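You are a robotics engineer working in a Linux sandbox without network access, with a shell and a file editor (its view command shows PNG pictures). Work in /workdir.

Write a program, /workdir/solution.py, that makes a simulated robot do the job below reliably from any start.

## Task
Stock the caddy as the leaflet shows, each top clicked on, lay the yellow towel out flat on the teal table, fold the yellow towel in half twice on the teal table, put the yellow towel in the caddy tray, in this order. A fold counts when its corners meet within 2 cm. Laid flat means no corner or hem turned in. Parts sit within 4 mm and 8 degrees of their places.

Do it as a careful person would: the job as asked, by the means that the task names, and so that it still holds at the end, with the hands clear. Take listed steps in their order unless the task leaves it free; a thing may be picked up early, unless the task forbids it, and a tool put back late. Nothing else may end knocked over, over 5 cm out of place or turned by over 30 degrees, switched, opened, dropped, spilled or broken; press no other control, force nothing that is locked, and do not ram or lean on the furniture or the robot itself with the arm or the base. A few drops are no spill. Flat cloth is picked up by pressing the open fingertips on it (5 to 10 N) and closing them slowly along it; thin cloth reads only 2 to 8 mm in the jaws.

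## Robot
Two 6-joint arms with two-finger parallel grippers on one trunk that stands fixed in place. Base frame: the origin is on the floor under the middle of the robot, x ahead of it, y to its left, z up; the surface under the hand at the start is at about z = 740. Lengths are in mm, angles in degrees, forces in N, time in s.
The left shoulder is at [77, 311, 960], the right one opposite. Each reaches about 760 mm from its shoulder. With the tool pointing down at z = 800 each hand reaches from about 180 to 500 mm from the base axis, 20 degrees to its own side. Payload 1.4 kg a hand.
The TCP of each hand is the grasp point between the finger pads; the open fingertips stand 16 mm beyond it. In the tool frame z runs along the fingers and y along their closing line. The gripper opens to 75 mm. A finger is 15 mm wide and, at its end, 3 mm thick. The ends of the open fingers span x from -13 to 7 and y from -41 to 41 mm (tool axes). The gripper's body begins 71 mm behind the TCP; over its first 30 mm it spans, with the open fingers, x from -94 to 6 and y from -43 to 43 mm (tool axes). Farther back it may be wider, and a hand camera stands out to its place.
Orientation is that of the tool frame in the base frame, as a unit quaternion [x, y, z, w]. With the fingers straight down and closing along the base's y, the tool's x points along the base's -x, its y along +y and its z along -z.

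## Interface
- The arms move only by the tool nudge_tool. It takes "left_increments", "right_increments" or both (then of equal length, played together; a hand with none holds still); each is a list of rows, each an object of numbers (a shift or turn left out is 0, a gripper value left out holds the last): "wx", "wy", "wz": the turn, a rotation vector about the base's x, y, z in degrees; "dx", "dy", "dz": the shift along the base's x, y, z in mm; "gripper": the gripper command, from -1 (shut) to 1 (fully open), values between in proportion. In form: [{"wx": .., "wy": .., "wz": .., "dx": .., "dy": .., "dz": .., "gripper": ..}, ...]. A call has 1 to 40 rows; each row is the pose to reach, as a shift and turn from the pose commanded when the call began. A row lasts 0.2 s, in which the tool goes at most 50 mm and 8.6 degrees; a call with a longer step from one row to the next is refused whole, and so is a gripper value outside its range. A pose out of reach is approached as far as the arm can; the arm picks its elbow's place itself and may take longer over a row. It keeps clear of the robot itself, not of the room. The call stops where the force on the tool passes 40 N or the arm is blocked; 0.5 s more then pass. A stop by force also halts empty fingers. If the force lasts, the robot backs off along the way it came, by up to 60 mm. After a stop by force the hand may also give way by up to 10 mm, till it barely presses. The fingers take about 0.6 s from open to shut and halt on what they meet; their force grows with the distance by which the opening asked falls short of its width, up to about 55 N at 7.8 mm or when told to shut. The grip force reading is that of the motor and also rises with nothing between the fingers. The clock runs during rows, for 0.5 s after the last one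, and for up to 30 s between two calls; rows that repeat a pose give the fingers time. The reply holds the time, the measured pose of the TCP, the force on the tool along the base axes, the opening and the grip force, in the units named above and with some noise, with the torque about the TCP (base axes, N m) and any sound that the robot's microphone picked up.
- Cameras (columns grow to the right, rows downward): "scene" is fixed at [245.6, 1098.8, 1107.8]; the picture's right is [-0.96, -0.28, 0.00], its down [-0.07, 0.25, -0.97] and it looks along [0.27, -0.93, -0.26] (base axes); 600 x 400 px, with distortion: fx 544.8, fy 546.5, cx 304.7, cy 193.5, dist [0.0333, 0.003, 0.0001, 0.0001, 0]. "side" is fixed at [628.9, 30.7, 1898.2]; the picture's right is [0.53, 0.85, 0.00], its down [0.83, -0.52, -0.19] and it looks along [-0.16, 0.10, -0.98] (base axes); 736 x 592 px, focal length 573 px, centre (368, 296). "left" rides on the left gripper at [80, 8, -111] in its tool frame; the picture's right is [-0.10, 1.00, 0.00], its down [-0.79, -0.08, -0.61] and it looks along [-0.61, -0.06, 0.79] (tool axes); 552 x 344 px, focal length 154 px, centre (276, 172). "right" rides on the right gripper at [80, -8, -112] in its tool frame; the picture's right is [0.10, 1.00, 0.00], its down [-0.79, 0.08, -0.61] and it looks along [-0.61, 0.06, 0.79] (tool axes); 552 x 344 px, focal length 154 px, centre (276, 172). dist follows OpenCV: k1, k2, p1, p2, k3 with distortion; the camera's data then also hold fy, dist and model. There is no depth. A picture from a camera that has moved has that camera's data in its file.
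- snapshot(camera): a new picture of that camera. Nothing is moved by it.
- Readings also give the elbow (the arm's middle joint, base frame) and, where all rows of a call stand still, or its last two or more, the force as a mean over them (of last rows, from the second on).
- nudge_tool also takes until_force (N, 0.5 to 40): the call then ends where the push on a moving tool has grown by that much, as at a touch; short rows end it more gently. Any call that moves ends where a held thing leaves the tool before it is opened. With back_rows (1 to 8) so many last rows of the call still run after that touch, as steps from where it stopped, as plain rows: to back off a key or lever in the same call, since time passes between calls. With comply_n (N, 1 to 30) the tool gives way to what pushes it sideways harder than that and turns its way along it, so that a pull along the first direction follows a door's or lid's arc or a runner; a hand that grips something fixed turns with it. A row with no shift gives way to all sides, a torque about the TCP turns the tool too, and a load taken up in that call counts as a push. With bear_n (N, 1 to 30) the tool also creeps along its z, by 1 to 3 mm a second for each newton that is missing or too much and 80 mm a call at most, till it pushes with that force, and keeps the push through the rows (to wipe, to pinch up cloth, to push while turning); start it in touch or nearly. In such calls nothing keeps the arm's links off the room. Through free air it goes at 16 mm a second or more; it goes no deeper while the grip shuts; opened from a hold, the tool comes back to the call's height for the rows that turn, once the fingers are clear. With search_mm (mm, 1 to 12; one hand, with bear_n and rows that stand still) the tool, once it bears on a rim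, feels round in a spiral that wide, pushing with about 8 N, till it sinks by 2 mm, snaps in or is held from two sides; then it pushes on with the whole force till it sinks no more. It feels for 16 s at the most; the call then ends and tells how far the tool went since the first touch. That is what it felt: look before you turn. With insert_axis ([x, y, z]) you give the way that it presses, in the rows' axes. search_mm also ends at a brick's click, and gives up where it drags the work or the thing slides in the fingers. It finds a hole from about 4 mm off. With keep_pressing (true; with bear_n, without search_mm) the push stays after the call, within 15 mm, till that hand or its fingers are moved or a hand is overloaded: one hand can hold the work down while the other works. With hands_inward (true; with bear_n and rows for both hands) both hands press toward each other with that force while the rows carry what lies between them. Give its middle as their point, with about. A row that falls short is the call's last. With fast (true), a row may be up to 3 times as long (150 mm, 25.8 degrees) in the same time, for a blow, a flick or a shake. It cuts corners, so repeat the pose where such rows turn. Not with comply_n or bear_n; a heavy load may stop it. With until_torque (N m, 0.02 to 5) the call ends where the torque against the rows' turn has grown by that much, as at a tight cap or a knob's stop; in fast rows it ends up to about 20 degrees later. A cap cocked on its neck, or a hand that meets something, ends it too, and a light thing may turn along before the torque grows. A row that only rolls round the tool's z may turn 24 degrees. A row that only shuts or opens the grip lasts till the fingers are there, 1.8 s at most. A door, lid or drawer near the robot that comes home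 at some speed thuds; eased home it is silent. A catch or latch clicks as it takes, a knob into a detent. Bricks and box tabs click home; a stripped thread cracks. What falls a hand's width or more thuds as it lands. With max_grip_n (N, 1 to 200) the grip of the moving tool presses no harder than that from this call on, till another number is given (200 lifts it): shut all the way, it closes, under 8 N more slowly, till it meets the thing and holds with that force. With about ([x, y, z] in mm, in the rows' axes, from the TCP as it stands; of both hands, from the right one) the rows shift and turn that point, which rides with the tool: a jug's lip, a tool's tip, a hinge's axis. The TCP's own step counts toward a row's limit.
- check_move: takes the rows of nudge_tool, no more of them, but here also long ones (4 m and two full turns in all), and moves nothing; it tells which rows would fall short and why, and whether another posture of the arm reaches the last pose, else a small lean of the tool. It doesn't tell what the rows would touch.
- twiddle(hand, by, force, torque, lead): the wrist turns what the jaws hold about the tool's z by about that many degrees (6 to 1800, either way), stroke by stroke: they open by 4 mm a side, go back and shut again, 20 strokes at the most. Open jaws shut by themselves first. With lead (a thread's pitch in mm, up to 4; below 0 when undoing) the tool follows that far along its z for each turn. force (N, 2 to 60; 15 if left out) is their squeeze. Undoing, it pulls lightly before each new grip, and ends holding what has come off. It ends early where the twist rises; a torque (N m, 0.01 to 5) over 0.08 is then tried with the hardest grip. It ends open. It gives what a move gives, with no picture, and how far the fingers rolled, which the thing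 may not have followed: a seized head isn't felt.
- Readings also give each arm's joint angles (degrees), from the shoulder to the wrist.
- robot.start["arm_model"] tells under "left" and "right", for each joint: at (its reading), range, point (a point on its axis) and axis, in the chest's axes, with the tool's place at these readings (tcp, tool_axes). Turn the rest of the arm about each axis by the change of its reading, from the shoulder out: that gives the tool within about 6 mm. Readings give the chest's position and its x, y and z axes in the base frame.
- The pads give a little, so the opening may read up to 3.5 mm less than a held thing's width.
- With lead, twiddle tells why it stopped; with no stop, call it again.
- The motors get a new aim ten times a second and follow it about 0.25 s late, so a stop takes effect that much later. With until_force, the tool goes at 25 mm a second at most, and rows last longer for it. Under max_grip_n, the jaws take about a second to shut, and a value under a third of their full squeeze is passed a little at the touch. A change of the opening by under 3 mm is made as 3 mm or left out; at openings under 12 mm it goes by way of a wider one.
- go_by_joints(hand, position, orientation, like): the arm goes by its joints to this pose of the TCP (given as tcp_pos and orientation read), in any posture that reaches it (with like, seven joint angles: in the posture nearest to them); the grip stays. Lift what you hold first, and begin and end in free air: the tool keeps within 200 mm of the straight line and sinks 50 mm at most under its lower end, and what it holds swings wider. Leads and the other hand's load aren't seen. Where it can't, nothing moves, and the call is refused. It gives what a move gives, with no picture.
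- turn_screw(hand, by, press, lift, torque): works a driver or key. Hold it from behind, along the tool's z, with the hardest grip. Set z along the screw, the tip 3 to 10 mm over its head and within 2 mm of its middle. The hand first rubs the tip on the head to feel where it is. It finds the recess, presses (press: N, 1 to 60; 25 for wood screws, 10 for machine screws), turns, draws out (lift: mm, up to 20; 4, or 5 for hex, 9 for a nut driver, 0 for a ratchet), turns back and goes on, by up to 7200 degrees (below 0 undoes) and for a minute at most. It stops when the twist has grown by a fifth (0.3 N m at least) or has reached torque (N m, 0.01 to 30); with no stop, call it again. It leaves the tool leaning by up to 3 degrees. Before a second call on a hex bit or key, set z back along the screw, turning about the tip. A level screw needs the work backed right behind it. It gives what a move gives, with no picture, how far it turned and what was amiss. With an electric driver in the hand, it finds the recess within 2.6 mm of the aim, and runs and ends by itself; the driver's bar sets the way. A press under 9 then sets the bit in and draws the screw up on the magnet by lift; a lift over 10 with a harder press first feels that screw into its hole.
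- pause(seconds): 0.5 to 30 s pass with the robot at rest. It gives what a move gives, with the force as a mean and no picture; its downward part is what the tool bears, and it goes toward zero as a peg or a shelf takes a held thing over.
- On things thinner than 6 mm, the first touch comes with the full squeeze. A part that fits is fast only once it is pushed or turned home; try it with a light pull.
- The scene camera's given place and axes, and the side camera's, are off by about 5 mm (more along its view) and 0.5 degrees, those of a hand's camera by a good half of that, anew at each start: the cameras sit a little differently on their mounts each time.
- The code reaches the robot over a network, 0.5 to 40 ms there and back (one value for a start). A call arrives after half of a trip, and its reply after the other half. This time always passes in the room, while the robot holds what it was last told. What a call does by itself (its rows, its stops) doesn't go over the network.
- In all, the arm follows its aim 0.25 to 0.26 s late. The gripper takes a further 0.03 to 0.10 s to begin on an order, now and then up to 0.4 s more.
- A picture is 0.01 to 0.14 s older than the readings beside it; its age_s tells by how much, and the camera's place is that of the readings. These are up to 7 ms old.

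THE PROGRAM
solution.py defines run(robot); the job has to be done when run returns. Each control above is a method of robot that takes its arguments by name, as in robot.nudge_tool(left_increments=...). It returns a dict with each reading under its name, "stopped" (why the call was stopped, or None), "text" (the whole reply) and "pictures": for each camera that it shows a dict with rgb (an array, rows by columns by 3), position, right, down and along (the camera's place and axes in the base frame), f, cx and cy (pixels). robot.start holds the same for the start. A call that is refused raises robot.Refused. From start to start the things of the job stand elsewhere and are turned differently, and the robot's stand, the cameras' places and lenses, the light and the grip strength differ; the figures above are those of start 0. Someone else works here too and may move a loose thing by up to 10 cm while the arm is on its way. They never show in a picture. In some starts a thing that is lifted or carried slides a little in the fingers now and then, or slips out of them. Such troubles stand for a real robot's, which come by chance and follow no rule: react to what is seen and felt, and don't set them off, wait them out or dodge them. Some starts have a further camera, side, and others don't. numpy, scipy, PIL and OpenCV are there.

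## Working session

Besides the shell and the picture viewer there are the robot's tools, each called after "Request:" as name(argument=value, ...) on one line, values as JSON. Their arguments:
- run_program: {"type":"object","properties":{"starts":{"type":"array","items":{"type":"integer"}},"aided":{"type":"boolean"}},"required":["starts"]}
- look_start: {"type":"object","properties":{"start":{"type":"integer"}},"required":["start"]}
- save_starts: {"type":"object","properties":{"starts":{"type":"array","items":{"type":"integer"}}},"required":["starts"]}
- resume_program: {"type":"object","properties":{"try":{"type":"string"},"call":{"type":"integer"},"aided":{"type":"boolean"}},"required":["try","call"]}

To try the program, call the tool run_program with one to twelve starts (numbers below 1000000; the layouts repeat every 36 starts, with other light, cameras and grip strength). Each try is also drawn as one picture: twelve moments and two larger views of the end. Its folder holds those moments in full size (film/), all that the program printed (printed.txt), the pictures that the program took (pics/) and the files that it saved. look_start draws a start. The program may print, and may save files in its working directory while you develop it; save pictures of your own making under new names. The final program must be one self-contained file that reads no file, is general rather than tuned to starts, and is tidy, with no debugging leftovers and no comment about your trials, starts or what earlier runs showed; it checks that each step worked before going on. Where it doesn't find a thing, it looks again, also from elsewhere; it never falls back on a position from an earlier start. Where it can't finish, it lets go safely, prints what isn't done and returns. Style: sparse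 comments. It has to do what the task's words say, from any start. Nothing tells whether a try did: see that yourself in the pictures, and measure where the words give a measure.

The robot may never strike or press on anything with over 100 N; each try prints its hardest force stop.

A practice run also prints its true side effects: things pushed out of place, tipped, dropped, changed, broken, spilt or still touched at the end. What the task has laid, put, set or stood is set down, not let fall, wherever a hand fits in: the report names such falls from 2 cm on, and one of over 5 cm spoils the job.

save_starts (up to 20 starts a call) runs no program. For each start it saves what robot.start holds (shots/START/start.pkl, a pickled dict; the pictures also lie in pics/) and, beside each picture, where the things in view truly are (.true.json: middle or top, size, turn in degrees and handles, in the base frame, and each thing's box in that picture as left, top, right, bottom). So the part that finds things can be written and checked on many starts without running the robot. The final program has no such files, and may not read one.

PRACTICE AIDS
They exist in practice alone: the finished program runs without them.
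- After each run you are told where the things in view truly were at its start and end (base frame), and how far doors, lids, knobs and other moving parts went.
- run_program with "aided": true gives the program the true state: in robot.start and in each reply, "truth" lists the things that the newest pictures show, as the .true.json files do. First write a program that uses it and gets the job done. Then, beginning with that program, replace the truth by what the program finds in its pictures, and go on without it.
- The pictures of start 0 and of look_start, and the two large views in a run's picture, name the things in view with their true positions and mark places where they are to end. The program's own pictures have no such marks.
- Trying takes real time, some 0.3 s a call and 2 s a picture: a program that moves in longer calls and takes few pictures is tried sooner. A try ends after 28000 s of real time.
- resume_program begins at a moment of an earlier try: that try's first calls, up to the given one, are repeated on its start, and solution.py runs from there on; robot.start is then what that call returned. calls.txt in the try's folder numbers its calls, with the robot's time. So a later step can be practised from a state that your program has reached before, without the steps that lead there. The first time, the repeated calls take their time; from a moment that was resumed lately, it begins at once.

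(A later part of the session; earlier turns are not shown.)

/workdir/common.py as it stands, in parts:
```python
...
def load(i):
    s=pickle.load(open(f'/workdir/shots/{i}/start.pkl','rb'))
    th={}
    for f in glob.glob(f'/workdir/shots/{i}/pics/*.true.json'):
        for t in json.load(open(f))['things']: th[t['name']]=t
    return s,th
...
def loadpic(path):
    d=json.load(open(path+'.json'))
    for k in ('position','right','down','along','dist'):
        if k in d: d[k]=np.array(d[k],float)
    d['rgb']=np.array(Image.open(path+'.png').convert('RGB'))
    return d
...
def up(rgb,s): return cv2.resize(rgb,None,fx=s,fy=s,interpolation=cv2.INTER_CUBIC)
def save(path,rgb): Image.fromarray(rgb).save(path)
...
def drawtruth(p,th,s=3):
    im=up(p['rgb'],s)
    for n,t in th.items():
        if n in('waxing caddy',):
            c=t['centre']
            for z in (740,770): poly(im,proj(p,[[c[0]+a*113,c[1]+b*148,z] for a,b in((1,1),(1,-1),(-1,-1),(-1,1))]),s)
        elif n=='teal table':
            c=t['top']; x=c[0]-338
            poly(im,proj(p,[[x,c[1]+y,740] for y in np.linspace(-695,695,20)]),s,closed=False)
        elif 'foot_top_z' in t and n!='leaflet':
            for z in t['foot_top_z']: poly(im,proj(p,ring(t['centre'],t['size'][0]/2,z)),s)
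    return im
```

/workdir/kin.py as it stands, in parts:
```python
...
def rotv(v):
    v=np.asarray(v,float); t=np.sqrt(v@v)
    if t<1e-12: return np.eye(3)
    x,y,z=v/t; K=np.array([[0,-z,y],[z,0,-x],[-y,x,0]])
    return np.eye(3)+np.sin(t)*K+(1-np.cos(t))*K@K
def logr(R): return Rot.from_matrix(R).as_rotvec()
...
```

View /workdir/v/a.png

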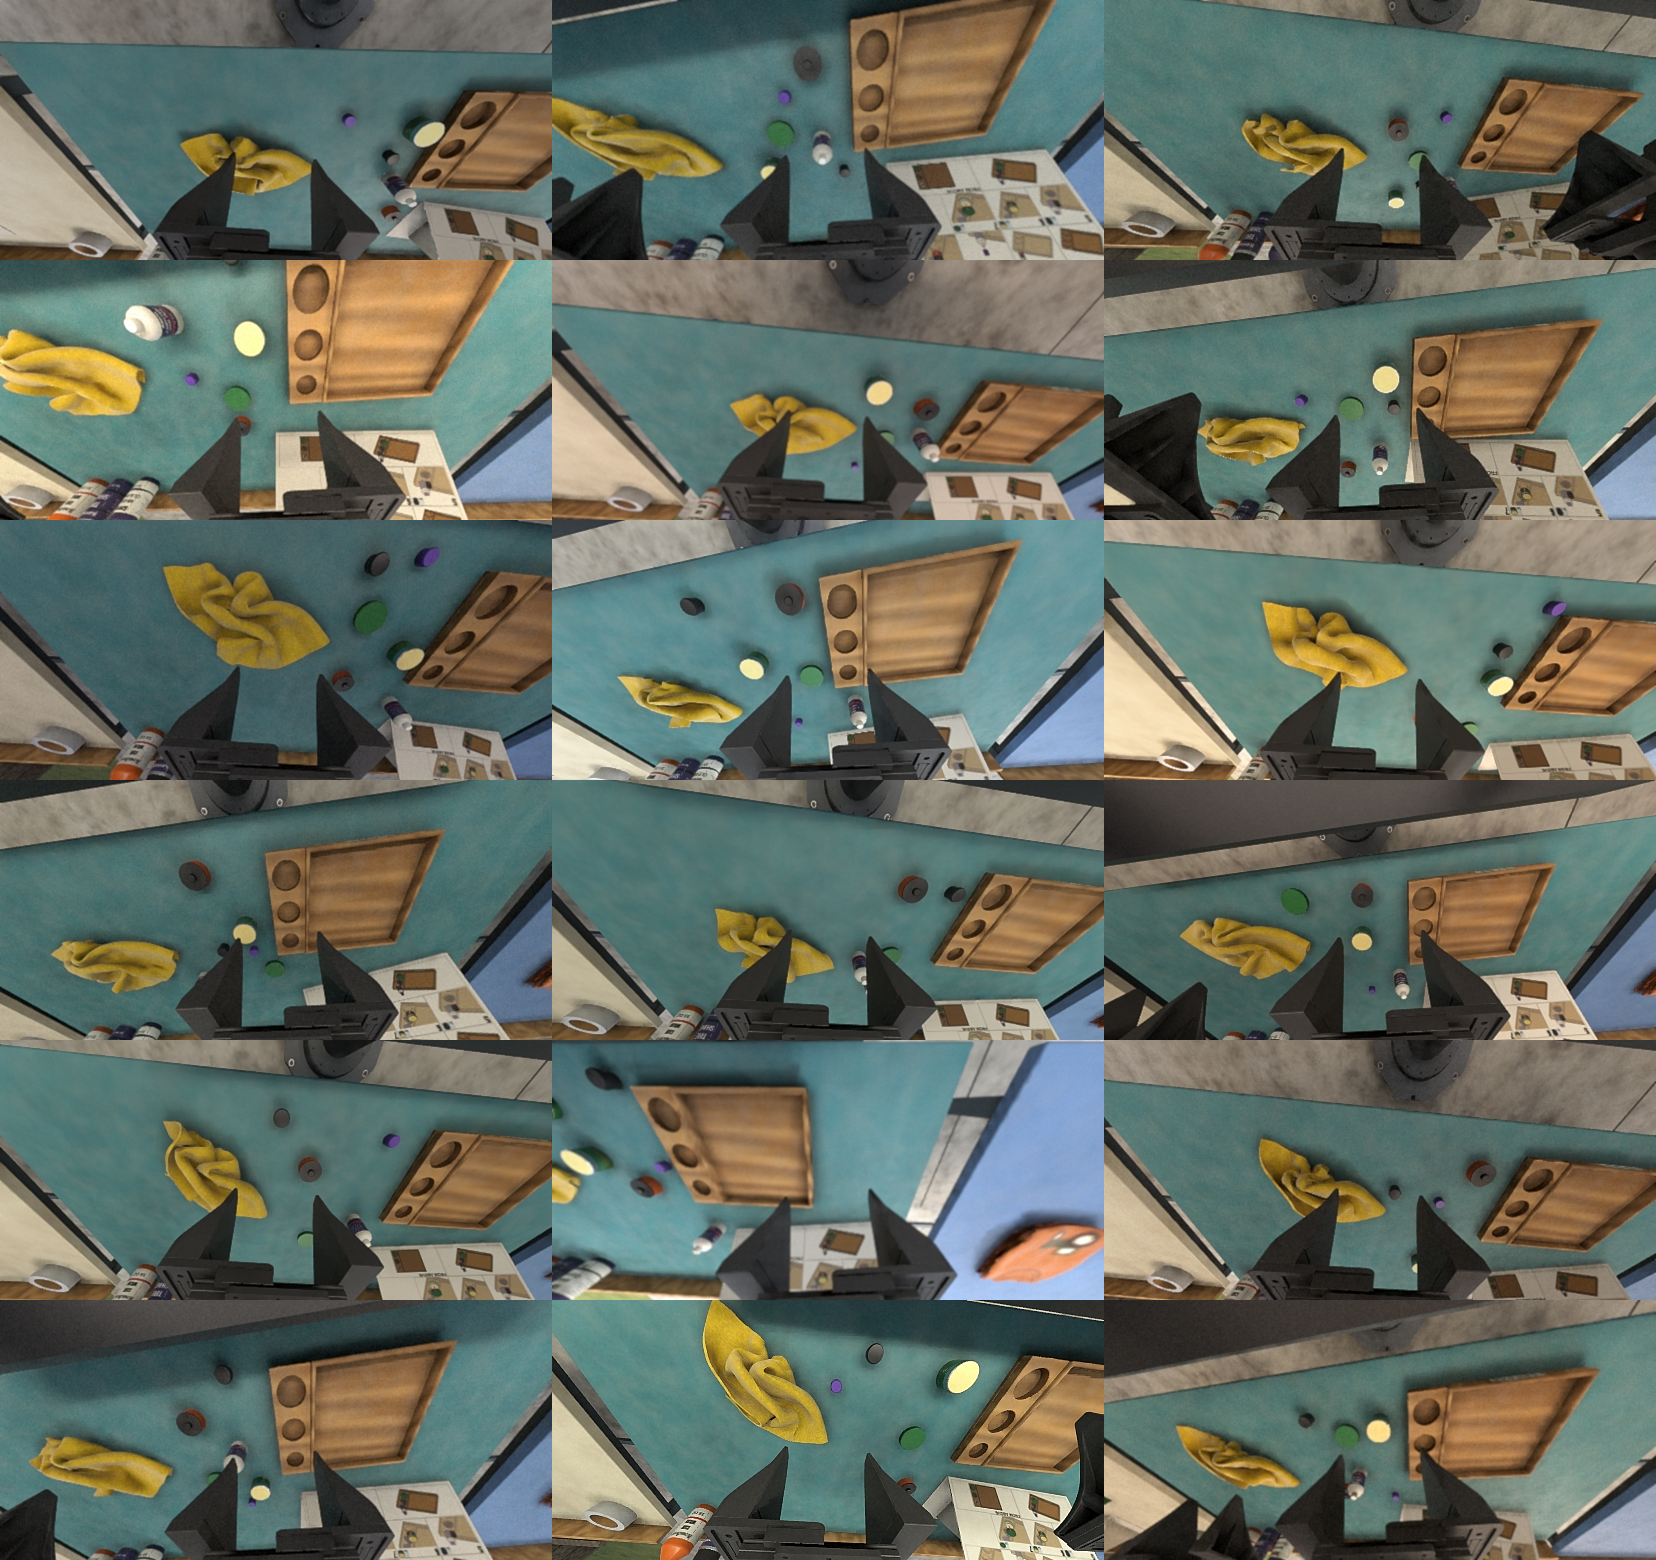

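```bash
cd /workdir; cat > vis0.py <<'E'
from common import *
from kin import *
from scipy.spatial import ConvexHull
def samp(img,pts):
    pts=np.asarray(pts,np.float32)-0.5
    sh=pts.shape[:-1]; q=pts.reshape(-1,2); n=len(q); pad=(-n)%512
    q=np.r_[q,np.zeros((pad,2),np.float32)].reshape(-1,512,2)
    o=cv2.remap(img,q,None,cv2.INTER_LINEAR,borderMode=cv2.BORDER_REPLICATE)
    return o.reshape((-1,)+img.shape[2:])[:n].reshape(sh+img.shape[2:])
class Pic:
    def __init__(s,d):
        s.rgb=d['rgb'].astype(np.float32); s.f=d['f']; s.c=np.array([d['cx'],d['cy']])
        u,_,v=np.linalg.svd(np.column_stack([d['right'],d['down'],d['along']])); s.R=u@v; s.p=np.array(d['position'],float)
        s.R0,s.p0=s.R.copy(),s.p.copy()
        x=np.log(cv2.GaussianBlur(s.rgb,(0,0),0.7)+4)
        s.u=x[...,0]-x[...,1]; s.v=x[...,2]-x[...,1]; s.l=x.mean(2)
        s.teal=((s.u<-0.15)&(s.v>-0.2)&(s.v<0.2)).astype(np.float32)
        s.wood=((s.u>0.15)&(s.v<-0.2)).astype(np.float32)
        s.ok=np.ones(s.u.shape,np.float32)
        cv2.fillPoly(s.ok,[np.array([(150,344),(150,215),(222,138),(252,138),(252,215),(300,215),(300,138),(328,138),(402,215),(402,344)])],0)
        s.ok[:2]=0;s.ok[-2:]=0;s.ok[:,:2]=0;s.ok[:,-2:]=0
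    def proj(s,X,R=None,p=None):
        c=(X-(s.p if p is None else p))@(s.R if R is None else R)
        return s.c+s.f*c[...,:2]/np.maximum(c[...,2:],1)
def seg(a,b,n,m=0.04):
    t=np.linspace(m,1-m,n)[:,None]; a=np.array(a,float);b=np.array(b,float)
    d=(b-a)/np.linalg.norm(b-a)
    return a+t*(b-a),np.tile(d,(n,1))
def circ(c,r,n=24):
    a=np.linspace(0,2*np.pi,n,endpoint=False)
    return np.array(c)+r*np.c_[np.cos(a),np.sin(a),0*a],np.c_[-np.sin(a),np.cos(a),0*a]
def normals(pic,X,T):
    a=pic.proj(X); t=pic.proj(X+0.5*T)-a; t/=np.linalg.norm(t,axis=1)[:,None]+1e-9
    return a,np.c_[-t[:,1],t[:,0]]
def edges(pic,a,n,span,feat):
    ts=np.arange(-span-1,span+1.01,0.5)
    pr=samp(feat,a[:,None]+ts[None,:,None]*n[:,None])
    g=pr[:,4:]-pr[:,:-4]; t=ts[2:-2]
    k=np.clip(np.argmax(g,1),1,len(t)-2); i=np.arange(len(a))
    g0,g1,g2=g[i,k-1],g[i,k],g[i,k+1]
    off=t[k]+0.5*np.clip(0.5*(g0-g2)/np.minimum(g0-2*g1+g2,-1e-6),-1,1)
    return off,g1
def model(pic,th,wells=None):
    c=np.array(th['waxing caddy']['centre']); t=np.array(th['teal table']['top'])
    X=[];T=[];K=[]
    cs=[np.array([c[0]+a*113,c[1]+b*148]) for a,b in((1,1),(-1,1),(-1,-1),(1,-1))]
    for i in range(4):
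        a,b=cs[i],cs[(i+1)%4]; d=b-a; out=np.array([d[1],-d[0]])
        z=740 if (pic.p[:2]-a)@out>0 else 770
        x,tt=seg([*a,z],[*b,z],24); X.append(x);T.append(tt);K+=[0 if z==770 else 3]*24
    cs=[np.array([t[0]+a*338,t[1]+b*695]) for a,b in((1,1),(-1,1),(-1,-1),(1,-1))]
    for i in (0,1,2):
        if i==1 and pic.p[0]<cs[1][0]+10: continue
        x,tt=seg([*cs[i],740],[*cs[(i+1)%4],740],60 if i==1 else 20); X.append(x);T.append(-tt);K+=[1]*len(x)
    if wells is not None:
        for dx,dy,r in wells:
            x,tt=circ([c[0]+dx,c[1]+dy,770],r); X.append(x);T.append(tt);K+=[2]*len(x)
    return np.vstack(X),np.vstack(T),np.array(K)
def coarse(pic,th):
    X,T,K=model(pic,th); a,n=normals(pic,X,T)
    vis=(samp(pic.ok,a)>0.9)&((X-pic.p)@pic.R[:,2]>30)
    X,T,K,n=X[vis],T[vis],K[vis],n[vis]
    best=np.zeros(3)
    for st,w,sg in((1.5,4,2.5),(0.5,2,1.2)):
        te=cv2.GaussianBlur(pic.teal,(0,0),sg)
        g=np.arange(-w,w+1)*st; W=np.array(np.meshgrid(g,g,g)).reshape(3,-1).T+best
        Rs=Rot.from_rotvec(np.radians(W)).as_matrix()@pic.R0
        c=np.einsum('nj,kjl->knl',X-pic.p,Rs); a=pic.c+pic.f*c[...,:2]/np.maximum(c[...,2:],1)
        sc=(samp(te,a+1.5*sg*n)-samp(te,a-1.5*sg*n)).sum(1)-0.05*(W**2).sum(1)
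        best=W[np.argmax(sc)]
    pic.R=rotv(np.radians(best))@pic.R0
def fine(pic,th,wells=None,spans=(4,3,2,2,2),sp=8):
    f1=pic.rgb[...,1]*0.5+pic.rgb[...,2]*0.5-pic.rgb[...,0]
    f2=pic.rgb.mean(2)
    for span in spans:
        X,T,K=model(pic,th,wells); a,n=normals(pic,X,T)
        vis=(samp(pic.ok,a+3*n)>0.9)&(samp(pic.ok,a-3*n)>0.9)&((X-pic.p)@pic.R[:,2]>30)
        o1,g1=edges(pic,a,n,span,f1); o2,g2=edges(pic,a,n,span,f2)
        off=np.where(K==2,o2,o1); g=np.where(K==2,g2,g1)
        b=a+off[:,None]*n
        vis&=g>8
        vis&=(K==2)|(samp(pic.teal,b+2.5*n)>0.5)
        vis&=(K==1)|(samp(pic.wood,b-2*n)>0.5)
        X,n,b,K=X[vis],n[vis],b[vis],K[vis]
        for it in range(3):
            def res(d): return ((pic.proj(X,rotv(d[3:]*0.01)@pic.R,pic.p+d[:3])-b)*n).sum(1)
            r=res(np.zeros(6)); J=np.array([(res(np.eye(6)[i]*0.01)-r)/0.01 for i in range(6)]).T
            w=1/(1+(r/0.6)**2)/0.5**2*np.where(K==3,0.3,1)
            H=J.T@(J*w[:,None]); P=np.diag([1/sp**2]*3+[1e-2]*3)
            d=-np.linalg.solve(H+P,J.T@(w*r)+P@np.r_[pic.p-pic.p0,0,0,0])
            pic.p=pic.p+d[:3]; pic.R=rotv(d[3:]*0.01)@pic.R
    pic.obs=(X,n,b,K); pic.H=H; pic.r=r
    return r,H
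E
cat > t2.py <<'E'
from vis0 import *
acc=np.zeros((460,360,3));wt=np.zeros((460,360,1))
for run,st in(('004_start6',6),('004_start10',10)):
    s,th=load(st); log=pickle.load(open(f'runs/{run}/log.pkl','rb'))
    c=th['waxing caddy']['centre']
    for e in log:
        if e['cam']!='left' or e['tag']: continue
        pic=Pic(e['pic']); coarse(pic,th); r,H=fine(pic,th)
        sd=np.sqrt(np.diag(np.linalg.inv(H+1e-4*np.eye(6))))
        if st==6: print(len(r),'%.2f'%np.median(abs(r)),np.round(pic.p-pic.p0,1),np.round(np.degrees(logr(pic.R@pic.R0.T)),1),np.round(sd[:3],1))
        if sd[:3].max()<1.5:
            gx,gy=np.meshgrid(np.arange(460)/2+c[0]-115+.25,np.arange(360)/2+c[1]-160+.25,indexing='ij')
            a=pic.proj(np.dstack([gx,gy,gx*0+770])); w=samp(pic.ok,a)[...,None]
            acc+=w*samp(pic.rgb,a); wt+=w
im=up((acc/(wt+1e-6)).clip(0,255).astype(np.uint8),2)
for x in range(-110,111,10): cv2.line(im,(0,(x+115)*4),(12,(x+115)*4),(255,255,255)); cv2.putText(im,str(x),(14,(x+115)*4+4),0,0.35,(255,255,255))
for y in range(-150,11,10): cv2.line(im,((y+160)*4,0),((y+160)*4,12),(255,255,255)); cv2.putText(im,str(y),((y+160)*4-14,24),0,0.35,(255,255,255))
save('v/a.png',im)
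E
python3 t2.py
```

```text
85 0.07 [-4.8  4.6  5.5] [-1.  -1.7  1.5] [0.5 0.4 0.2]
62 0.14 [-14.4   8.2   4.6] [-2.7 -2.5  2. ] [1.6 2.  0.5]
107 0.21 [-3.4  3.7 -0.4] [-0.4 -1.9  1.4] [0.6 0.4 0.6]
61 0.15 [-8.3  6.8  0.7] [-2.6 -1.7  1.6] [5.1 2.5 2.1]
79 0.11 [-3.  -0.9  2.8] [-1.1 -0.6  1.3] [4.  0.3 1.2]
55 0.31 [-9.1  3.1 -0.5] [-2.6 -1.9  1.7] [3.6 3.  2.3]
90 0.09 [-0.2 -1.4  3. ] [-0.8 -0.5  1.3] [2.5 0.3 0.6]
94 0.23 [1.3 3.8 5.9] [-0.7 -1.1  1.5] [1.7 1.2 0.9]
68 0.11 [-4.9  0.3  2.4] [-1.  -0.7  1.5] [2.4 0.5 1.6]
80 0.11 [-4.8 -0.1  2.9] [-0.5 -0.6  1.4] [2.2 0.5 1.5]
156 0.39 [ 0.5 -0.9  3.7] [-0.5 -1.3  1.5] [0.6 0.4 0.5]
67 0.13 [-13.8   4.6   5.5] [-2.2 -2.7  1.7] [1.6 1.8 0.5]
69 0.25 [-0.1  1.6  8.6] [-0.6 -0.2  1.5] [0.7 0.4 0.5]
51 0.10 [-14.2   5.2   7.4] [-2.  -2.9  1.9] [2.3 2.3 0.8]
87 0.17 [-4.4 -0.1  8.2] [-0.7 -0.7  1.2] [0.6 0.4 0.5]
93 0.08 [-2.8 -2.8  3.2] [-0.5 -1.1  1.4] [1.7 0.4 0.5]
69 0.09 [-4.3  0.5  3.3] [-0.9 -0.8  1.4] [3.1 0.3 0.5]
111 0.23 [-4.3 -2.8  3.1] [-0.4 -1.6  1.6] [0.7 0.4 0.4]
47 0.12 [-10.8  -0.2   0.2] [-0.9 -2.1  1.9] [4.5 1.  4.5]
62 0.10 [-5.   3.9  7.7] [-1.4 -1.5  1.4] [1.4 0.7 0.5]
73 0.09 [-5.9 -1.   4.2] [-0.3 -1.8  1.9] [0.8 0.3 0.2]
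75 0.22 [-6.5  4.9  6.3] [-1.  -1.6  1.1] [0.7 0.5 0.4]
109 0.15 [-4.4 -0.8  4.2] [-0.8 -1.1  1.8] [1.1 0.3 0.7]
115 0.28 [-5.2 -0.9  5.1] [-0.6 -1.6  1.6] [0.9 0.3 0.4]
92 0.19 [-2.3  1.8  8.5] [-0.6 -0.9  1.3] [0.8 0.5 0.6]
92 0.09 [-4.7 -1.5  2.9] [-0.9 -1.1  1.5] [0.8 0.4 0.7]
```

View /workdir/v/a.png

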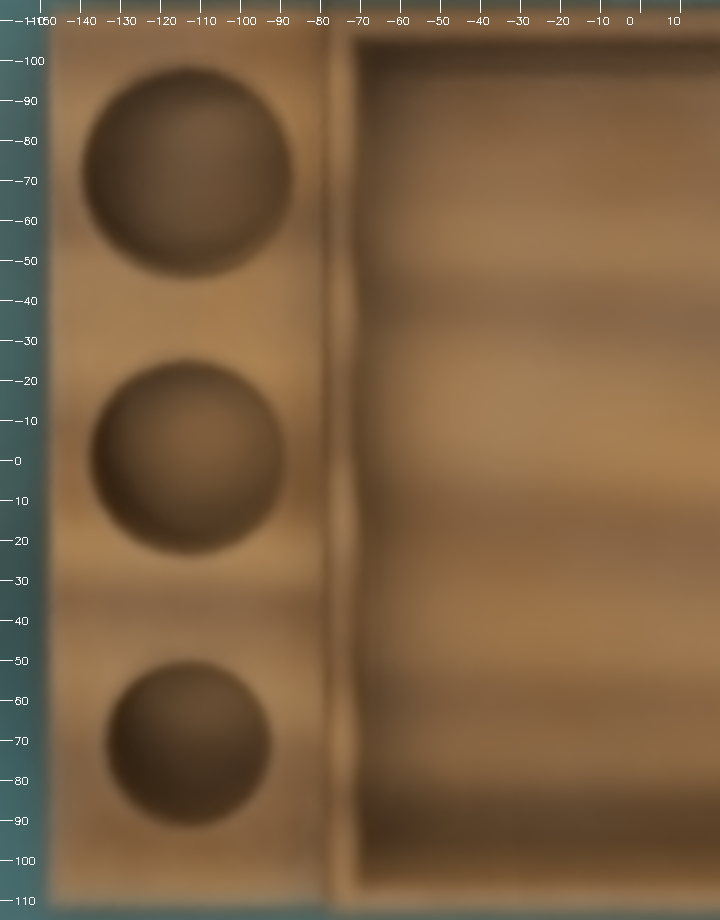

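```bash
cd /workdir; cat > t3.py <<'E'
from vis0 import *
WELLS=[(-72,-113,26.5),(0,-113,24.5),(72,-113,20.6)]
out={}
for run,st in(('004_start6',6),('004_start10',10)):
    s,th=load(st); log=pickle.load(open(f'runs/{run}/log.pkl','rb'))
    for arm in('left','right'):
        D=[]
        for e in log:
            if e['cam']!=arm: continue
            pic=Pic(e['pic']); coarse(pic,th); fine(pic,th); r,H=fine(pic,th,WELLS,(3,2,2))
            D.append(dict(q=np.radians(np.array(e['r'][arm+'_joint angles'])[[0,1,3,4,5,6]]),p=np.array(e['r'][arm+'_tcp_pos']),R=Rot.from_quat(e['r'][arm+'_orientation']).as_matrix(),cp0=pic.p0,cR0=pic.R0,cp=pic.p,cR=pic.R,H=H,obs=pic.obs,r=r,tag=e['tag']))
        out[st,arm]=(D,s['arm_model'][arm],th)
pickle.dump(out,open('calib.pkl','wb'))
E
python3 t3.py; cat > t4.py <<'E'
from vis0 import *
from scipy.optimize import least_squares
np.set_printoptions(precision=2,suppress=True,linewidth=200)
out=pickle.load(open('calib.pkl','rb'))
for (st,arm),(D,m,th) in out.items():
    K=Kin(m,np.array([0,0,960.]))
    mt=np.array([d['R'].T@(d['cp0']-d['p']) for d in D]); print(st,arm,'mount',mt.mean(0),mt.std(0), 'fk err',np.std([K.fk(d['q'])[0]-d['p'] for d in D],0))
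    for d in D:
        p,R,P,A=K.fk(d['q'],True)
        com=[(P[1]+P[2])/2,(P[2]+P[3])/2,(P[3]+P[4])/2,P[5],p+R@np.array([-35,0,-100])]
        ms=[1.4,1.0,0.4,0.4,0.9]
        tau=np.array([sum(ms[k]*9.81e-3*np.cross(com[k]-P[j],[0,0,-1])@A[j] for k in range(5) if k+1>=j) for j in range(6)])
        d.update(P=P,A=A,tau=tau)
    def pose(d,x):
        dq=np.radians(x[:6]+x[12:18]*d['tau']+x[18:24]*np.tanh(d['tau']/0.03))
        w=dq@d['A']; t=dq@np.cross(d['A'],d['cp0']-d['P'])
        return rotv(w)@d['cR0']@rotv(np.radians(x[9:12])), d['cp0']+t+d['R']@x[6:9]
    def pix(d,x):
        R,p=pose(d,x); X,n,b,k=d['obs']; c=(X-p)@R
        return ((np.array([276,172])+153.9*c[:,:2]/c[:,2:]-b)*n).sum(1)
    for name,sg in(('offs',[3]*6+[4]*3+[.5]*3+[1e-3]*12),('flex',[3]*6+[4]*3+[.5]*3+[1]*6+[1e-3]*6),('play',[3]*6+[4]*3+[.5]*3+[1]*6+[1]*6)):
        sg=np.array(sg)
        f=lambda x: np.concatenate([pix(d,x)[::2] for d in D]+[x/sg])
        r=least_squares(f,np.zeros(24),loss='soft_l1',f_scale=0.5,x_scale=sg); x=r.x
        print('  ',name,'med px %.2f'%np.median(abs(r.fun[:-24])),'off',x[:6],'mount',x[6:12],'flex',x[12:18],'play',x[18:])
    if arm=='left':
        for d in D:
            R,p=pose(d,x)
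            if d['tag'] or st==6: print('      ',d['tag'],d['cp']-p,np.degrees(logr(d['cR']@R.T)),'%.2f %.2f'%(np.median(abs(pix(d,x))),np.median(abs(d['r']))),np.sqrt(np.diag(np.linalg.inv(d['H']+1e-4*np.eye(6))))[:3])
E
python3 t4.py
```

```text
6 left mount [  79.64    7.69 -111.26] [0.28 0.29 0.16] fk err [0.22 0.17 0.19]
   offs med px 0.47 off [-0.2  -1.27  0.87 -1.16 -0.58  1.27] mount [-0.09  1.02 -8.47 -0.17  0.55  0.16] flex [ 0.    0.08 -0.   -0.    0.    0.  ] play [-0. -0.  0.  0.  0.  0.]
   flex med px 0.44 off [-0.21 -2.88  1.95 -1.63 -0.58  1.26] mount [-2.18  1.15 -7.15  0.3   0.49  0.12] flex [-0.    0.16 -0.04  0.17  0.91 -1.67] play [-0. -0.  0.  0. -0. -0.]
   play med px 0.44 off [-0.21 -2.71  1.84 -1.81 -0.62  1.23] mount [-2.52  1.15 -7.77  0.35  0.54  0.11] flex [ 0.    0.16 -0.01 -0.06  0.93  0.02] play [-0.   -0.15  0.13  0.1  -0.01 -0.18]
        [-2.72  5.73 -0.3 ] [-0.85 -0.6  -0.2 ] 0.58 0.13 [0.43 0.34 0.21]
        [-8.06  6.68 -0.77] [-1.22 -1.36  0.48] 0.27 0.24 [0.99 1.25 0.45]
        [0.86 1.56 0.69] [-0.15  0.21  0.01] 0.52 0.36 [0.39 0.28 0.3 ]
        [-5.77  9.13 -4.09] [-1.8  -1.06  0.07] 0.31 0.21 [1.36 1.82 0.79]
        [-2.38 -0.95 -1.78] [ 0.17 -0.53 -0.32] 0.58 0.19 [1.12 0.32 0.5 ]
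        [-2.08  4.24 -3.09] [-1.02 -0.47  0.28] 0.41 0.22 [1.52 1.54 1.06]
       back [-2.6   4.85 -3.86] [-1.13 -0.54  0.34] 0.40 0.23 [1.56 1.58 1.09]
       back [-1.61  4.03 -2.72] [-1.06 -0.35 -0.03] 0.52 0.19 [1.5  1.51 1.04]
        [-0.92 -1.14 -2.61] [ 0.18 -0.24 -0.25] 0.34 0.21 [1.1  0.27 0.5 ]
        [-1.61  2.71 -0.75] [-0.22 -0.4  -0.19] 0.56 0.29 [1.25 0.82 0.67]
        [-0.51 -2.72 -0.68] [ 0.66 -0.25 -0.05] 0.43 0.11 [1.33 0.52 0.91]
        [-3.18 -3.66 -1.33] [ 0.72 -0.54 -0.18] 0.71 0.22 [0.9  0.4  0.82]
        [ 1.93 -1.28  0.32] [ 0.15  0.06 -0.18] 0.42 0.31 [0.59 0.27 0.36]
        [-10.14   7.36   1.2 ] [-1.19 -1.78  0.42] 0.30 0.21 [1.05 1.28 0.4 ]
       back [-9.06  6.99  0.79] [-1.06 -1.62  0.39] 0.44 0.20 [1.07 1.28 0.4 ]
       back [-9.9   5.72  0.52] [-1.18 -1.68  0.1 ] 0.51 0.23 [1.06 1.26 0.39]
        [3.15 1.5  1.72] [-0.13  0.73 -0.09] 0.38 0.29 [0.61 0.35 0.39]
        [-8.83  4.19  1.52] [-0.88 -1.65 -0.01] 0.34 0.25 [0.99 1.7  0.44]
        [ 2.99 -0.38  3.83] [ 0.25  0.76 -0.21] 0.47 0.34 [0.42 0.36 0.39]
        [-2.85 -1.76 -1.43] [ 0.07 -0.53 -0.21] 0.37 0.19 [0.84 0.29 0.43]
        [-1.14 -0.39 -1.71] [ 0.13 -0.4  -0.22] 0.34 0.26 [1.13 0.24 0.4 ]
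        [-0.04 -1.04 -1.64] [-0.05 -0.1  -0.05] 0.35 0.32 [0.55 0.31 0.37]
       back [ 0.59 -0.15 -1.21] [-0.04  0.06  0.06] 0.35 0.29 [0.56 0.33 0.38]
       back [0.94 0.15 0.87] [-0.08  0.17 -0.07] 0.44 0.33 [0.62 0.3  0.31]
        [-2.93  5.79 -1.53] [-1.22 -0.75  0.02] 0.41 0.18 [0.92 0.74 0.74]
        [-2.48  3.97  0.58] [-0.6  -0.46 -0.09] 0.22 0.09 [1.14 0.63 0.46]
        [-4.42  0.34 -1.1 ] [ 0.11 -0.78  0.24] 0.77 0.26 [0.44 0.18 0.18]
        [-2.46  3.59  0.46] [-0.56 -0.43 -0.19] 0.40 0.16 [0.61 0.44 0.32]
        [ 1.47 -0.81 -0.15] [0.19 0.23 0.05] 0.40 0.26 [0.71 0.24 0.47]
        [-2.24  0.    0.17] [ 0.03 -0.4  -0.04] 0.27 0.25 [0.76 0.23 0.27]
       back [-2.07  0.23  0.04] [ 0.1  -0.43  0.14] 0.50 0.28 [0.72 0.23 0.27]
       back [-3.44 -0.83  0.2 ] [ 0.05 -0.63 -0.23] 0.50 0.21 [0.78 0.24 0.28]
        [-0.45  6.64  1.61] [-0.91  0.26 -0.07] 0.53 0.21 [0.8  0.59 0.52]
        [ 2.42 -0.88 -0.56] [0.12 0.48 0.03] 0.69 0.41 [0.39 0.23 0.38]
6 right mount [  81.61   -7.82 -112.03] [0.23 0.42 0.32] fk err [0.23 0.19 0.16]
   offs med px 0.62 off [ 0.73  0.69 -1.16 -1.58  0.4   1.94] mount [-0.01  2.73 -6.56 -0.19 -0.63 -1.71] flex [-0.  0. -0. -0. -0.  0.] play [ 0.  0. -0.  0.  0.  0.]
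   flex med px 0.57 off [ 0.77  1.16 -1.26 -2.    0.54  1.33] mount [  0.06   3.05 -11.15  -0.16  -0.79  -1.18] flex [-0.   -0.    0.05 -0.45 -0.69  5.48] play [-0.  0. -0.  0.  0.  0.]
   play med px 0.58 off [ 0.6   1.4  -0.84 -1.01  0.52  1.12] mount [ 1.42  4.07 -7.01 -0.41 -0.76 -1.32] flex [-0.   -0.02 -0.21  0.08 -0.19  0.02] play [-0.    0.12 -0.08  0.06  0.07  1.28]
10 left mount [  80.33    7.53 -111.47] [0.28 0.28 0.12] fk err [0.22 0.21 0.24]
   offs med px 1.36 off [-1.2   4.22 -2.91  2.3  -0.14  3.78] mount [  4.    -2.31 -15.34   1.52  -0.09   0.55] flex [-0.   -0.14  0.    0.   -0.   -0.  ] play [ 0.  0. -0.  0. -0. -0.]
   flex med px 1.25 off [-1.2   5.19 -2.67  3.65 -0.26  4.01] mount [  5.38  -1.34 -10.82   0.78  -0.1    0.71] flex [ 0.   -0.19 -0.3   0.97 -2.96  1.23] play [ 0.  0. -0.  0. -0.  0.]
   play med px 1.12 off [-1.15  4.03 -3.43  3.75 -0.28  3.63] mount [ 4.07 -1.2  -7.83  0.65  0.09  0.41] flex [-0.   -0.17 -0.03  0.47 -0.1  -0.  ] play [-0.    0.16 -0.16  0.14 -0.52  0.2 ]
       back [ 1.76 10.63 -6.55] [-1.47 -0.52  0.16] 1.11 0.20 [1.39 1.8  0.96]
       back [ 2.55  9.34 -6.38] [-1.43 -0.43  0.03] 1.16 0.19 [1.42 1.84 1.02]
       back [-8.29  5.91 -1.44] [-1.14 -1.5   0.13] 0.38 0.22 [0.99 0.79 0.33]
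       back [-8.29  4.33 -1.64] [-1.12 -1.52 -0.21] 0.68 0.23 [0.99 0.82 0.32]
       back [-6.96  3.08  4.46] [-0.36 -1.26  0.33] 0.30 0.24 [1.   0.88 0.5 ]
       back [-5.64  2.68  3.89] [-0.54 -1.06  0.38] 0.50 0.21 [1.07 0.99 0.51]
       back [-5.9  -6.38 -7.19] [ 0.49 -1.38  0.31] 1.24 0.34 [0.8  0.59 0.45]
       back [-4.55 -5.99 -5.5 ] [ 0.34 -1.09  0.2 ] 1.57 0.33 [0.89 0.6  0.48]
10 right mount [  79.98   -6.48 -111.77] [0.33 0.23 0.27] fk err [0.22 0.16 0.33]
   offs med px 0.58 off [-0.08  0.14 -0.27  1.96 -0.67 -1.13] mount [ -3.35 -12.46  -1.18   0.25   0.19   0.17] flex [-0. -0. -0.  0.  0. -0.] play [-0.  0. -0.  0. -0. -0.]
   flex med px 0.53 off [ 0.17  1.22  0.91  2.41  0.04 -0.59] mount [ -0.56 -12.16   2.48  -0.06   0.68   0.35] flex [-0.   -0.07 -0.39  0.59  1.15 -0.02] play [ 0.  0.  0.  0. -0. -0.]
   play med px 0.53 off [ 0.15  0.93  0.51  2.47 -0.01 -0.77] mount [ -1.33 -11.42   2.47  -0.1    0.46   0.36] flex [-0.   -0.06 -0.3   0.46  2.79 -0.01] play [ 0.    0.09  0.05  0.05 -0.17  0.02]
```

```bash
cd /workdir; cat > t5.py <<'E'
from vis0 import *
np.set_printoptions(precision=2,suppress=True,linewidth=220)
out=pickle.load(open('calib.pkl','rb'))
names='w1x w2x w3x wy r1 r2 r3 wz hx hy tnear tside tz b0 b1 b2 b3 f k1 cx cy cadx cady'.split()
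def geom(d,th,g):
    X,n,b,K=d['obs']; X=X.copy(); c=np.array(th['waxing caddy']['centre']); t=np.array(th['teal table']['top'])
    r=X-c
    for i,wx in enumerate((-72,0,72)):
        m=(K==2)&(abs(r[:,0]-wx)<30); v=r[m,:2]-[wx,-113]; v/=np.linalg.norm(v,axis=1)[:,None]
        X[m,:2]+=v*g[4+i]+[g[i],g[3]]; X[m,2]+=g[7]
    m=((K==0)|(K==3))
    X[m,0]+=g[8]*np.sign(r[m,0])*(abs(r[m,0])>112.9); X[m,1]+=g[9]*np.sign(r[m,1])*(abs(r[m,1])>147.9)
    m=K==1; r=X-t
    X[m,0]-=g[10]*(r[m,0]<-337.9); X[m,1]+=g[11]*np.sign(r[m,1])*(abs(r[m,1])>694.9); X[m,2]+=g[12]
    X[K!=1,:2]+=g[21:23]
    return X
def pix(d,th,g,R,p):
    X,n,b,K=d['obs']; c=(geom(d,th,g)-p)@R; xy=c[:,:2]/c[:,2:]
    xy=xy*(1+0.01*g[18]*(xy**2).sum(1))[:,None]
    return ((np.array([276,172])+g[19:21]+(153.9+g[17])*xy-b)*n).sum(1)+g[13:17][K]
if __name__=='__main__':
  for (st,arm),(D,m,th) in out.items():
    if arm!='left': continue
    for label,sg in(('geom',[1]*3+[1]+[1]*3+[1,1,1,3,5,1e-3]+[.3]*4+[1e-3]*4+[1e-3]*2),('lens',[1]*3+[1]+[1]*3+[1,1,1,3,5,1e-3]+[.3]*4+[5,5,5,5]+[1e-3]*2)):
        sg=np.array(sg); g=np.zeros(len(sg)); P=[(d['cR'],d['cp']) for d in D]
        for it in range(8):
            S=np.diag(1/sg**2); rhs=g/sg**2; back=[]; rr=[]
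            for d,(R,p) in zip(D,P):
                r=pix(d,th,g,R,p); rr.append(r)
                Jg=np.array([(pix(d,th,g+e*0.01,R,p)-r)/0.01 for e in np.eye(len(g))]).T
                Jp=np.array([(pix(d,th,g,rotv(e[3:]*1e-4)@R,p+e[:3]*0.01)-r)/0.01 for e in np.eye(6)]).T
                w=1/(1+(r/0.5)**2)/0.3**2
                Pr=np.diag([1/64]*3+[1e-2]*3)
                Hp=Jp.T@(Jp*w[:,None])+Pr; B=Jp.T@(Jg*w[:,None]); bp=Jp.T@(w*r)+Pr@np.r_[p-d['cp0'],0,0,0]
                Hi=np.linalg.inv(Hp); S+=Jg.T@(Jg*w[:,None])-B.T@Hi@B; rhs+=Jg.T@(w*r)-B.T@Hi@bp; back.append((Hi,B,bp))
            dg=-np.linalg.solve(S,rhs); g+=dg
            for i,(Hi,B,bp) in enumerate(back):
                dp=-Hi@(bp+B@dg); P[i]=(rotv(dp[3:]*0.01)@P[i][0],P[i][1]+dp[:3])
        print(st,arm,label,'med %.3f'%np.median(abs(np.concatenate(rr))),' '.join('%s %.2f'%x for x in zip(names,g)))
    for d,(R,p) in list(zip(D,P))[:14]: print('    ',p-d['cp0'],np.degrees(logr(R@d['cR0'].T)),np.degrees(d['q']).round())
E
python3 t5.py
```

```text
6 left geom med 0.146 w1x 1.71 w2x -0.61 w3x -2.58 wy 2.98 r1 -0.22 r2 -0.14 r3 -0.12 wz -2.19 hx -2.65 hy -4.13 tnear -2.56 tside -6.77 tz 0.00 b0 -0.20 b1 -0.23 b2 -0.23 b3 -0.87 f -0.00 k1 0.00 cx 0.00 cy 0.00 cadx 0.00 cady 0.00
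6 left lens med 0.139 w1x 1.62 w2x -0.77 w3x -2.77 wy 2.97 r1 -0.30 r2 -0.22 r3 -0.20 wz -2.10 hx -2.73 hy -4.15 tnear -2.94 tside -8.54 tz 0.00 b0 -0.17 b1 -0.49 b2 -0.19 b3 -0.80 f -0.13 k1 0.17 cx 0.10 cy 0.43 cadx 0.00 cady 0.00
     [-2.56  0.72 -0.79] [-0.56 -1.82  1.42] [ -0.  17. 104.  56.  90.  -0.]
     [-11.6    6.79  -0.98] [-2.35 -2.01  1.61] [ 29.  15.  97.  48.  93. -51.]
     [-0.95  0.96 -2.27] [-0.53 -1.95  1.33] [ 10.  15. 103.  66.  91.   0.]
     [-4.42  7.71 -4.77] [-2.37 -1.37  1.44] [ 46.  11.  95.  67.  96. -20.]
     [-3.57  4.99 -2.1 ] [-1.49 -1.02  1.28] [42. 24. 81. 64. 99.  3.]
     [-4.82  2.06 -3.82] [-2.26 -1.53  1.72] [ 44. -10. 126.  53. 100. -39.]
     [-5.8   2.16 -4.8 ] [-2.3  -1.7   1.81] [ 44. -10. 126.  53. 100. -40.]
     [-3.62  1.88 -3.03] [-2.28 -1.27  1.32] [ 44. -11. 126.  52. 101. -40.]
     [-4.4   3.81 -2.99] [-1.18 -1.33  1.35] [34. 24. 75. 71. 94.  1.]
     [ 0.66  2.86 -2.72] [-0.34 -1.67  1.58] [  4.   2. 108.  72.  90.  29.]
     [-2.12  6.32 -1.77] [-1.5  -0.71  1.44] [ 46.   2. 103.  50.  89.  -0.]
     [-1.38  7.04 -0.47] [-0.92 -0.49  1.32] [40. 11. 99. 48. 81. 22.]
     [-0.34  1.13 -4.05] [-0.77 -1.82  1.45] [21. 10. 95. 79. 90.  1.]
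     [-11.82   5.66  -1.31] [-2.18 -2.17  1.53] [ 31.  25.  84.  59. 101. -49.]
10 left geom med 0.131 w1x 1.87 w2x -0.31 w3x -2.24 wy 2.55 r1 -0.20 r2 -0.09 r3 -0.09 wz -2.27 hx -3.01 hy -4.10 tnear -1.71 tside -5.05 tz 0.00 b0 0.07 b1 0.13 b2 -0.14 b3 -0.45 f -0.00 k1 0.00 cx -0.00 cy 0.00 cadx 0.00 cady 0.00
10 left lens med 0.129 w1x 1.79 w2x -0.33 w3x -2.17 wy 2.47 r1 -0.18 r2 -0.08 r3 -0.08 wz -2.27 hx -2.90 hy -4.01 tnear -1.65 tside -5.08 tz 0.00 b0 0.08 b1 0.11 b2 -0.13 b3 -0.44 f 0.01 k1 0.04 cx -0.28 cy 0.11 cadx 0.00 cady 0.00
     [  4.75 -11.43   5.55] [-1.41  3.1   4.39] [-18.  20. 101.  57.  90.  -0.]
     [-11.46  11.    -2.92] [-0.65  2.58  4.74] [ 15.  10. 104.  47.  93. -50.]
     [ 6.39 -9.05  5.49] [-0.21  2.99  4.21] [-11.  15. 103.  66.  91.   0.]
     [1.52 8.36 3.31] [1.43 2.89 4.54] [ 30.   1. 107.  67.  96. -19.]
     [-1.82  6.77  0.77] [0.84 2.43 4.31] [29. 13. 96. 60. 99.  3.]
     [-1.46  7.9   1.39] [0.22 2.68 4.42] [ 22. -17. 131.  55. 101. -37.]
     [-2.24  9.27  0.97] [0.11 2.54 4.62] [ 22. -17. 131.  55. 101. -38.]
     [-1.73  8.42  1.24] [0.13 2.62 4.51] [ 22. -18. 132.  55. 101. -38.]
     [-1.79  2.42  1.44] [0.57 2.87 4.35] [19. 14. 88. 68. 94.  1.]
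     [13.77 -9.88  2.13] [-0.99  2.86  4.24] [-21.   3. 106.  73.  89.  29.]
     [-0.78  8.63 -3.02] [0.65 3.58 4.46] [ 32. -11. 115.  51.  89.  -0.]
     [1.17 4.45 2.44] [0.88 4.17 4.26] [ 26.  -3. 114.  47.  80.  20.]
     [ 5.19 -4.82  3.79] [0.11 2.9  4.49] [ -3.   6. 100.  78.  90.  -0.]
     [-10.21  10.48  -0.34] [-0.2   1.8   4.83] [ 18.  19.  92.  57. 102. -48.]
```

```bash
cd /workdir; cat > t6.py <<'E'
from vis0 import *
s,th=load(16); a=up(s['pictures']['scene']['rgb'][200:360,200:420],4)
s,th=load(7); b=up(s['pictures']['scene']['rgb'][210:370,160:380],4)
out=pickle.load(open('calib.pkl','rb')); D,m,th=out[10,'left']
log=[e for e in pickle.load(open('runs/004_start10/log.pkl','rb')) if e['cam']=='left']
o=[]
for k,box in ((1,(0,160,90,310)),(9,(0,160,140,360))):
    d=D[k]; pic=Pic(log[k]['pic']); pic.R,pic.p=d['cR'],d['cp']
    im=up(log[k]['pic']['rgb'],4); X,n,bb,K=d['obs']
    for x,y in zip(pic.proj(X),bb):
        cv2.circle(im,tuple(np.round(x*4-.5).astype(int)),1,(255,0,0),-1); cv2.circle(im,tuple(np.round(y*4-.5).astype(int)),1,(255,255,255),-1)
    o.append(im[box[0]*4:box[1]*4,box[2]*4:box[3]*4])
save('v/a.png',np.vstack([np.hstack([a,b]),np.hstack(o)]))
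E
python3 t6.py
```

```text
(no output)
```

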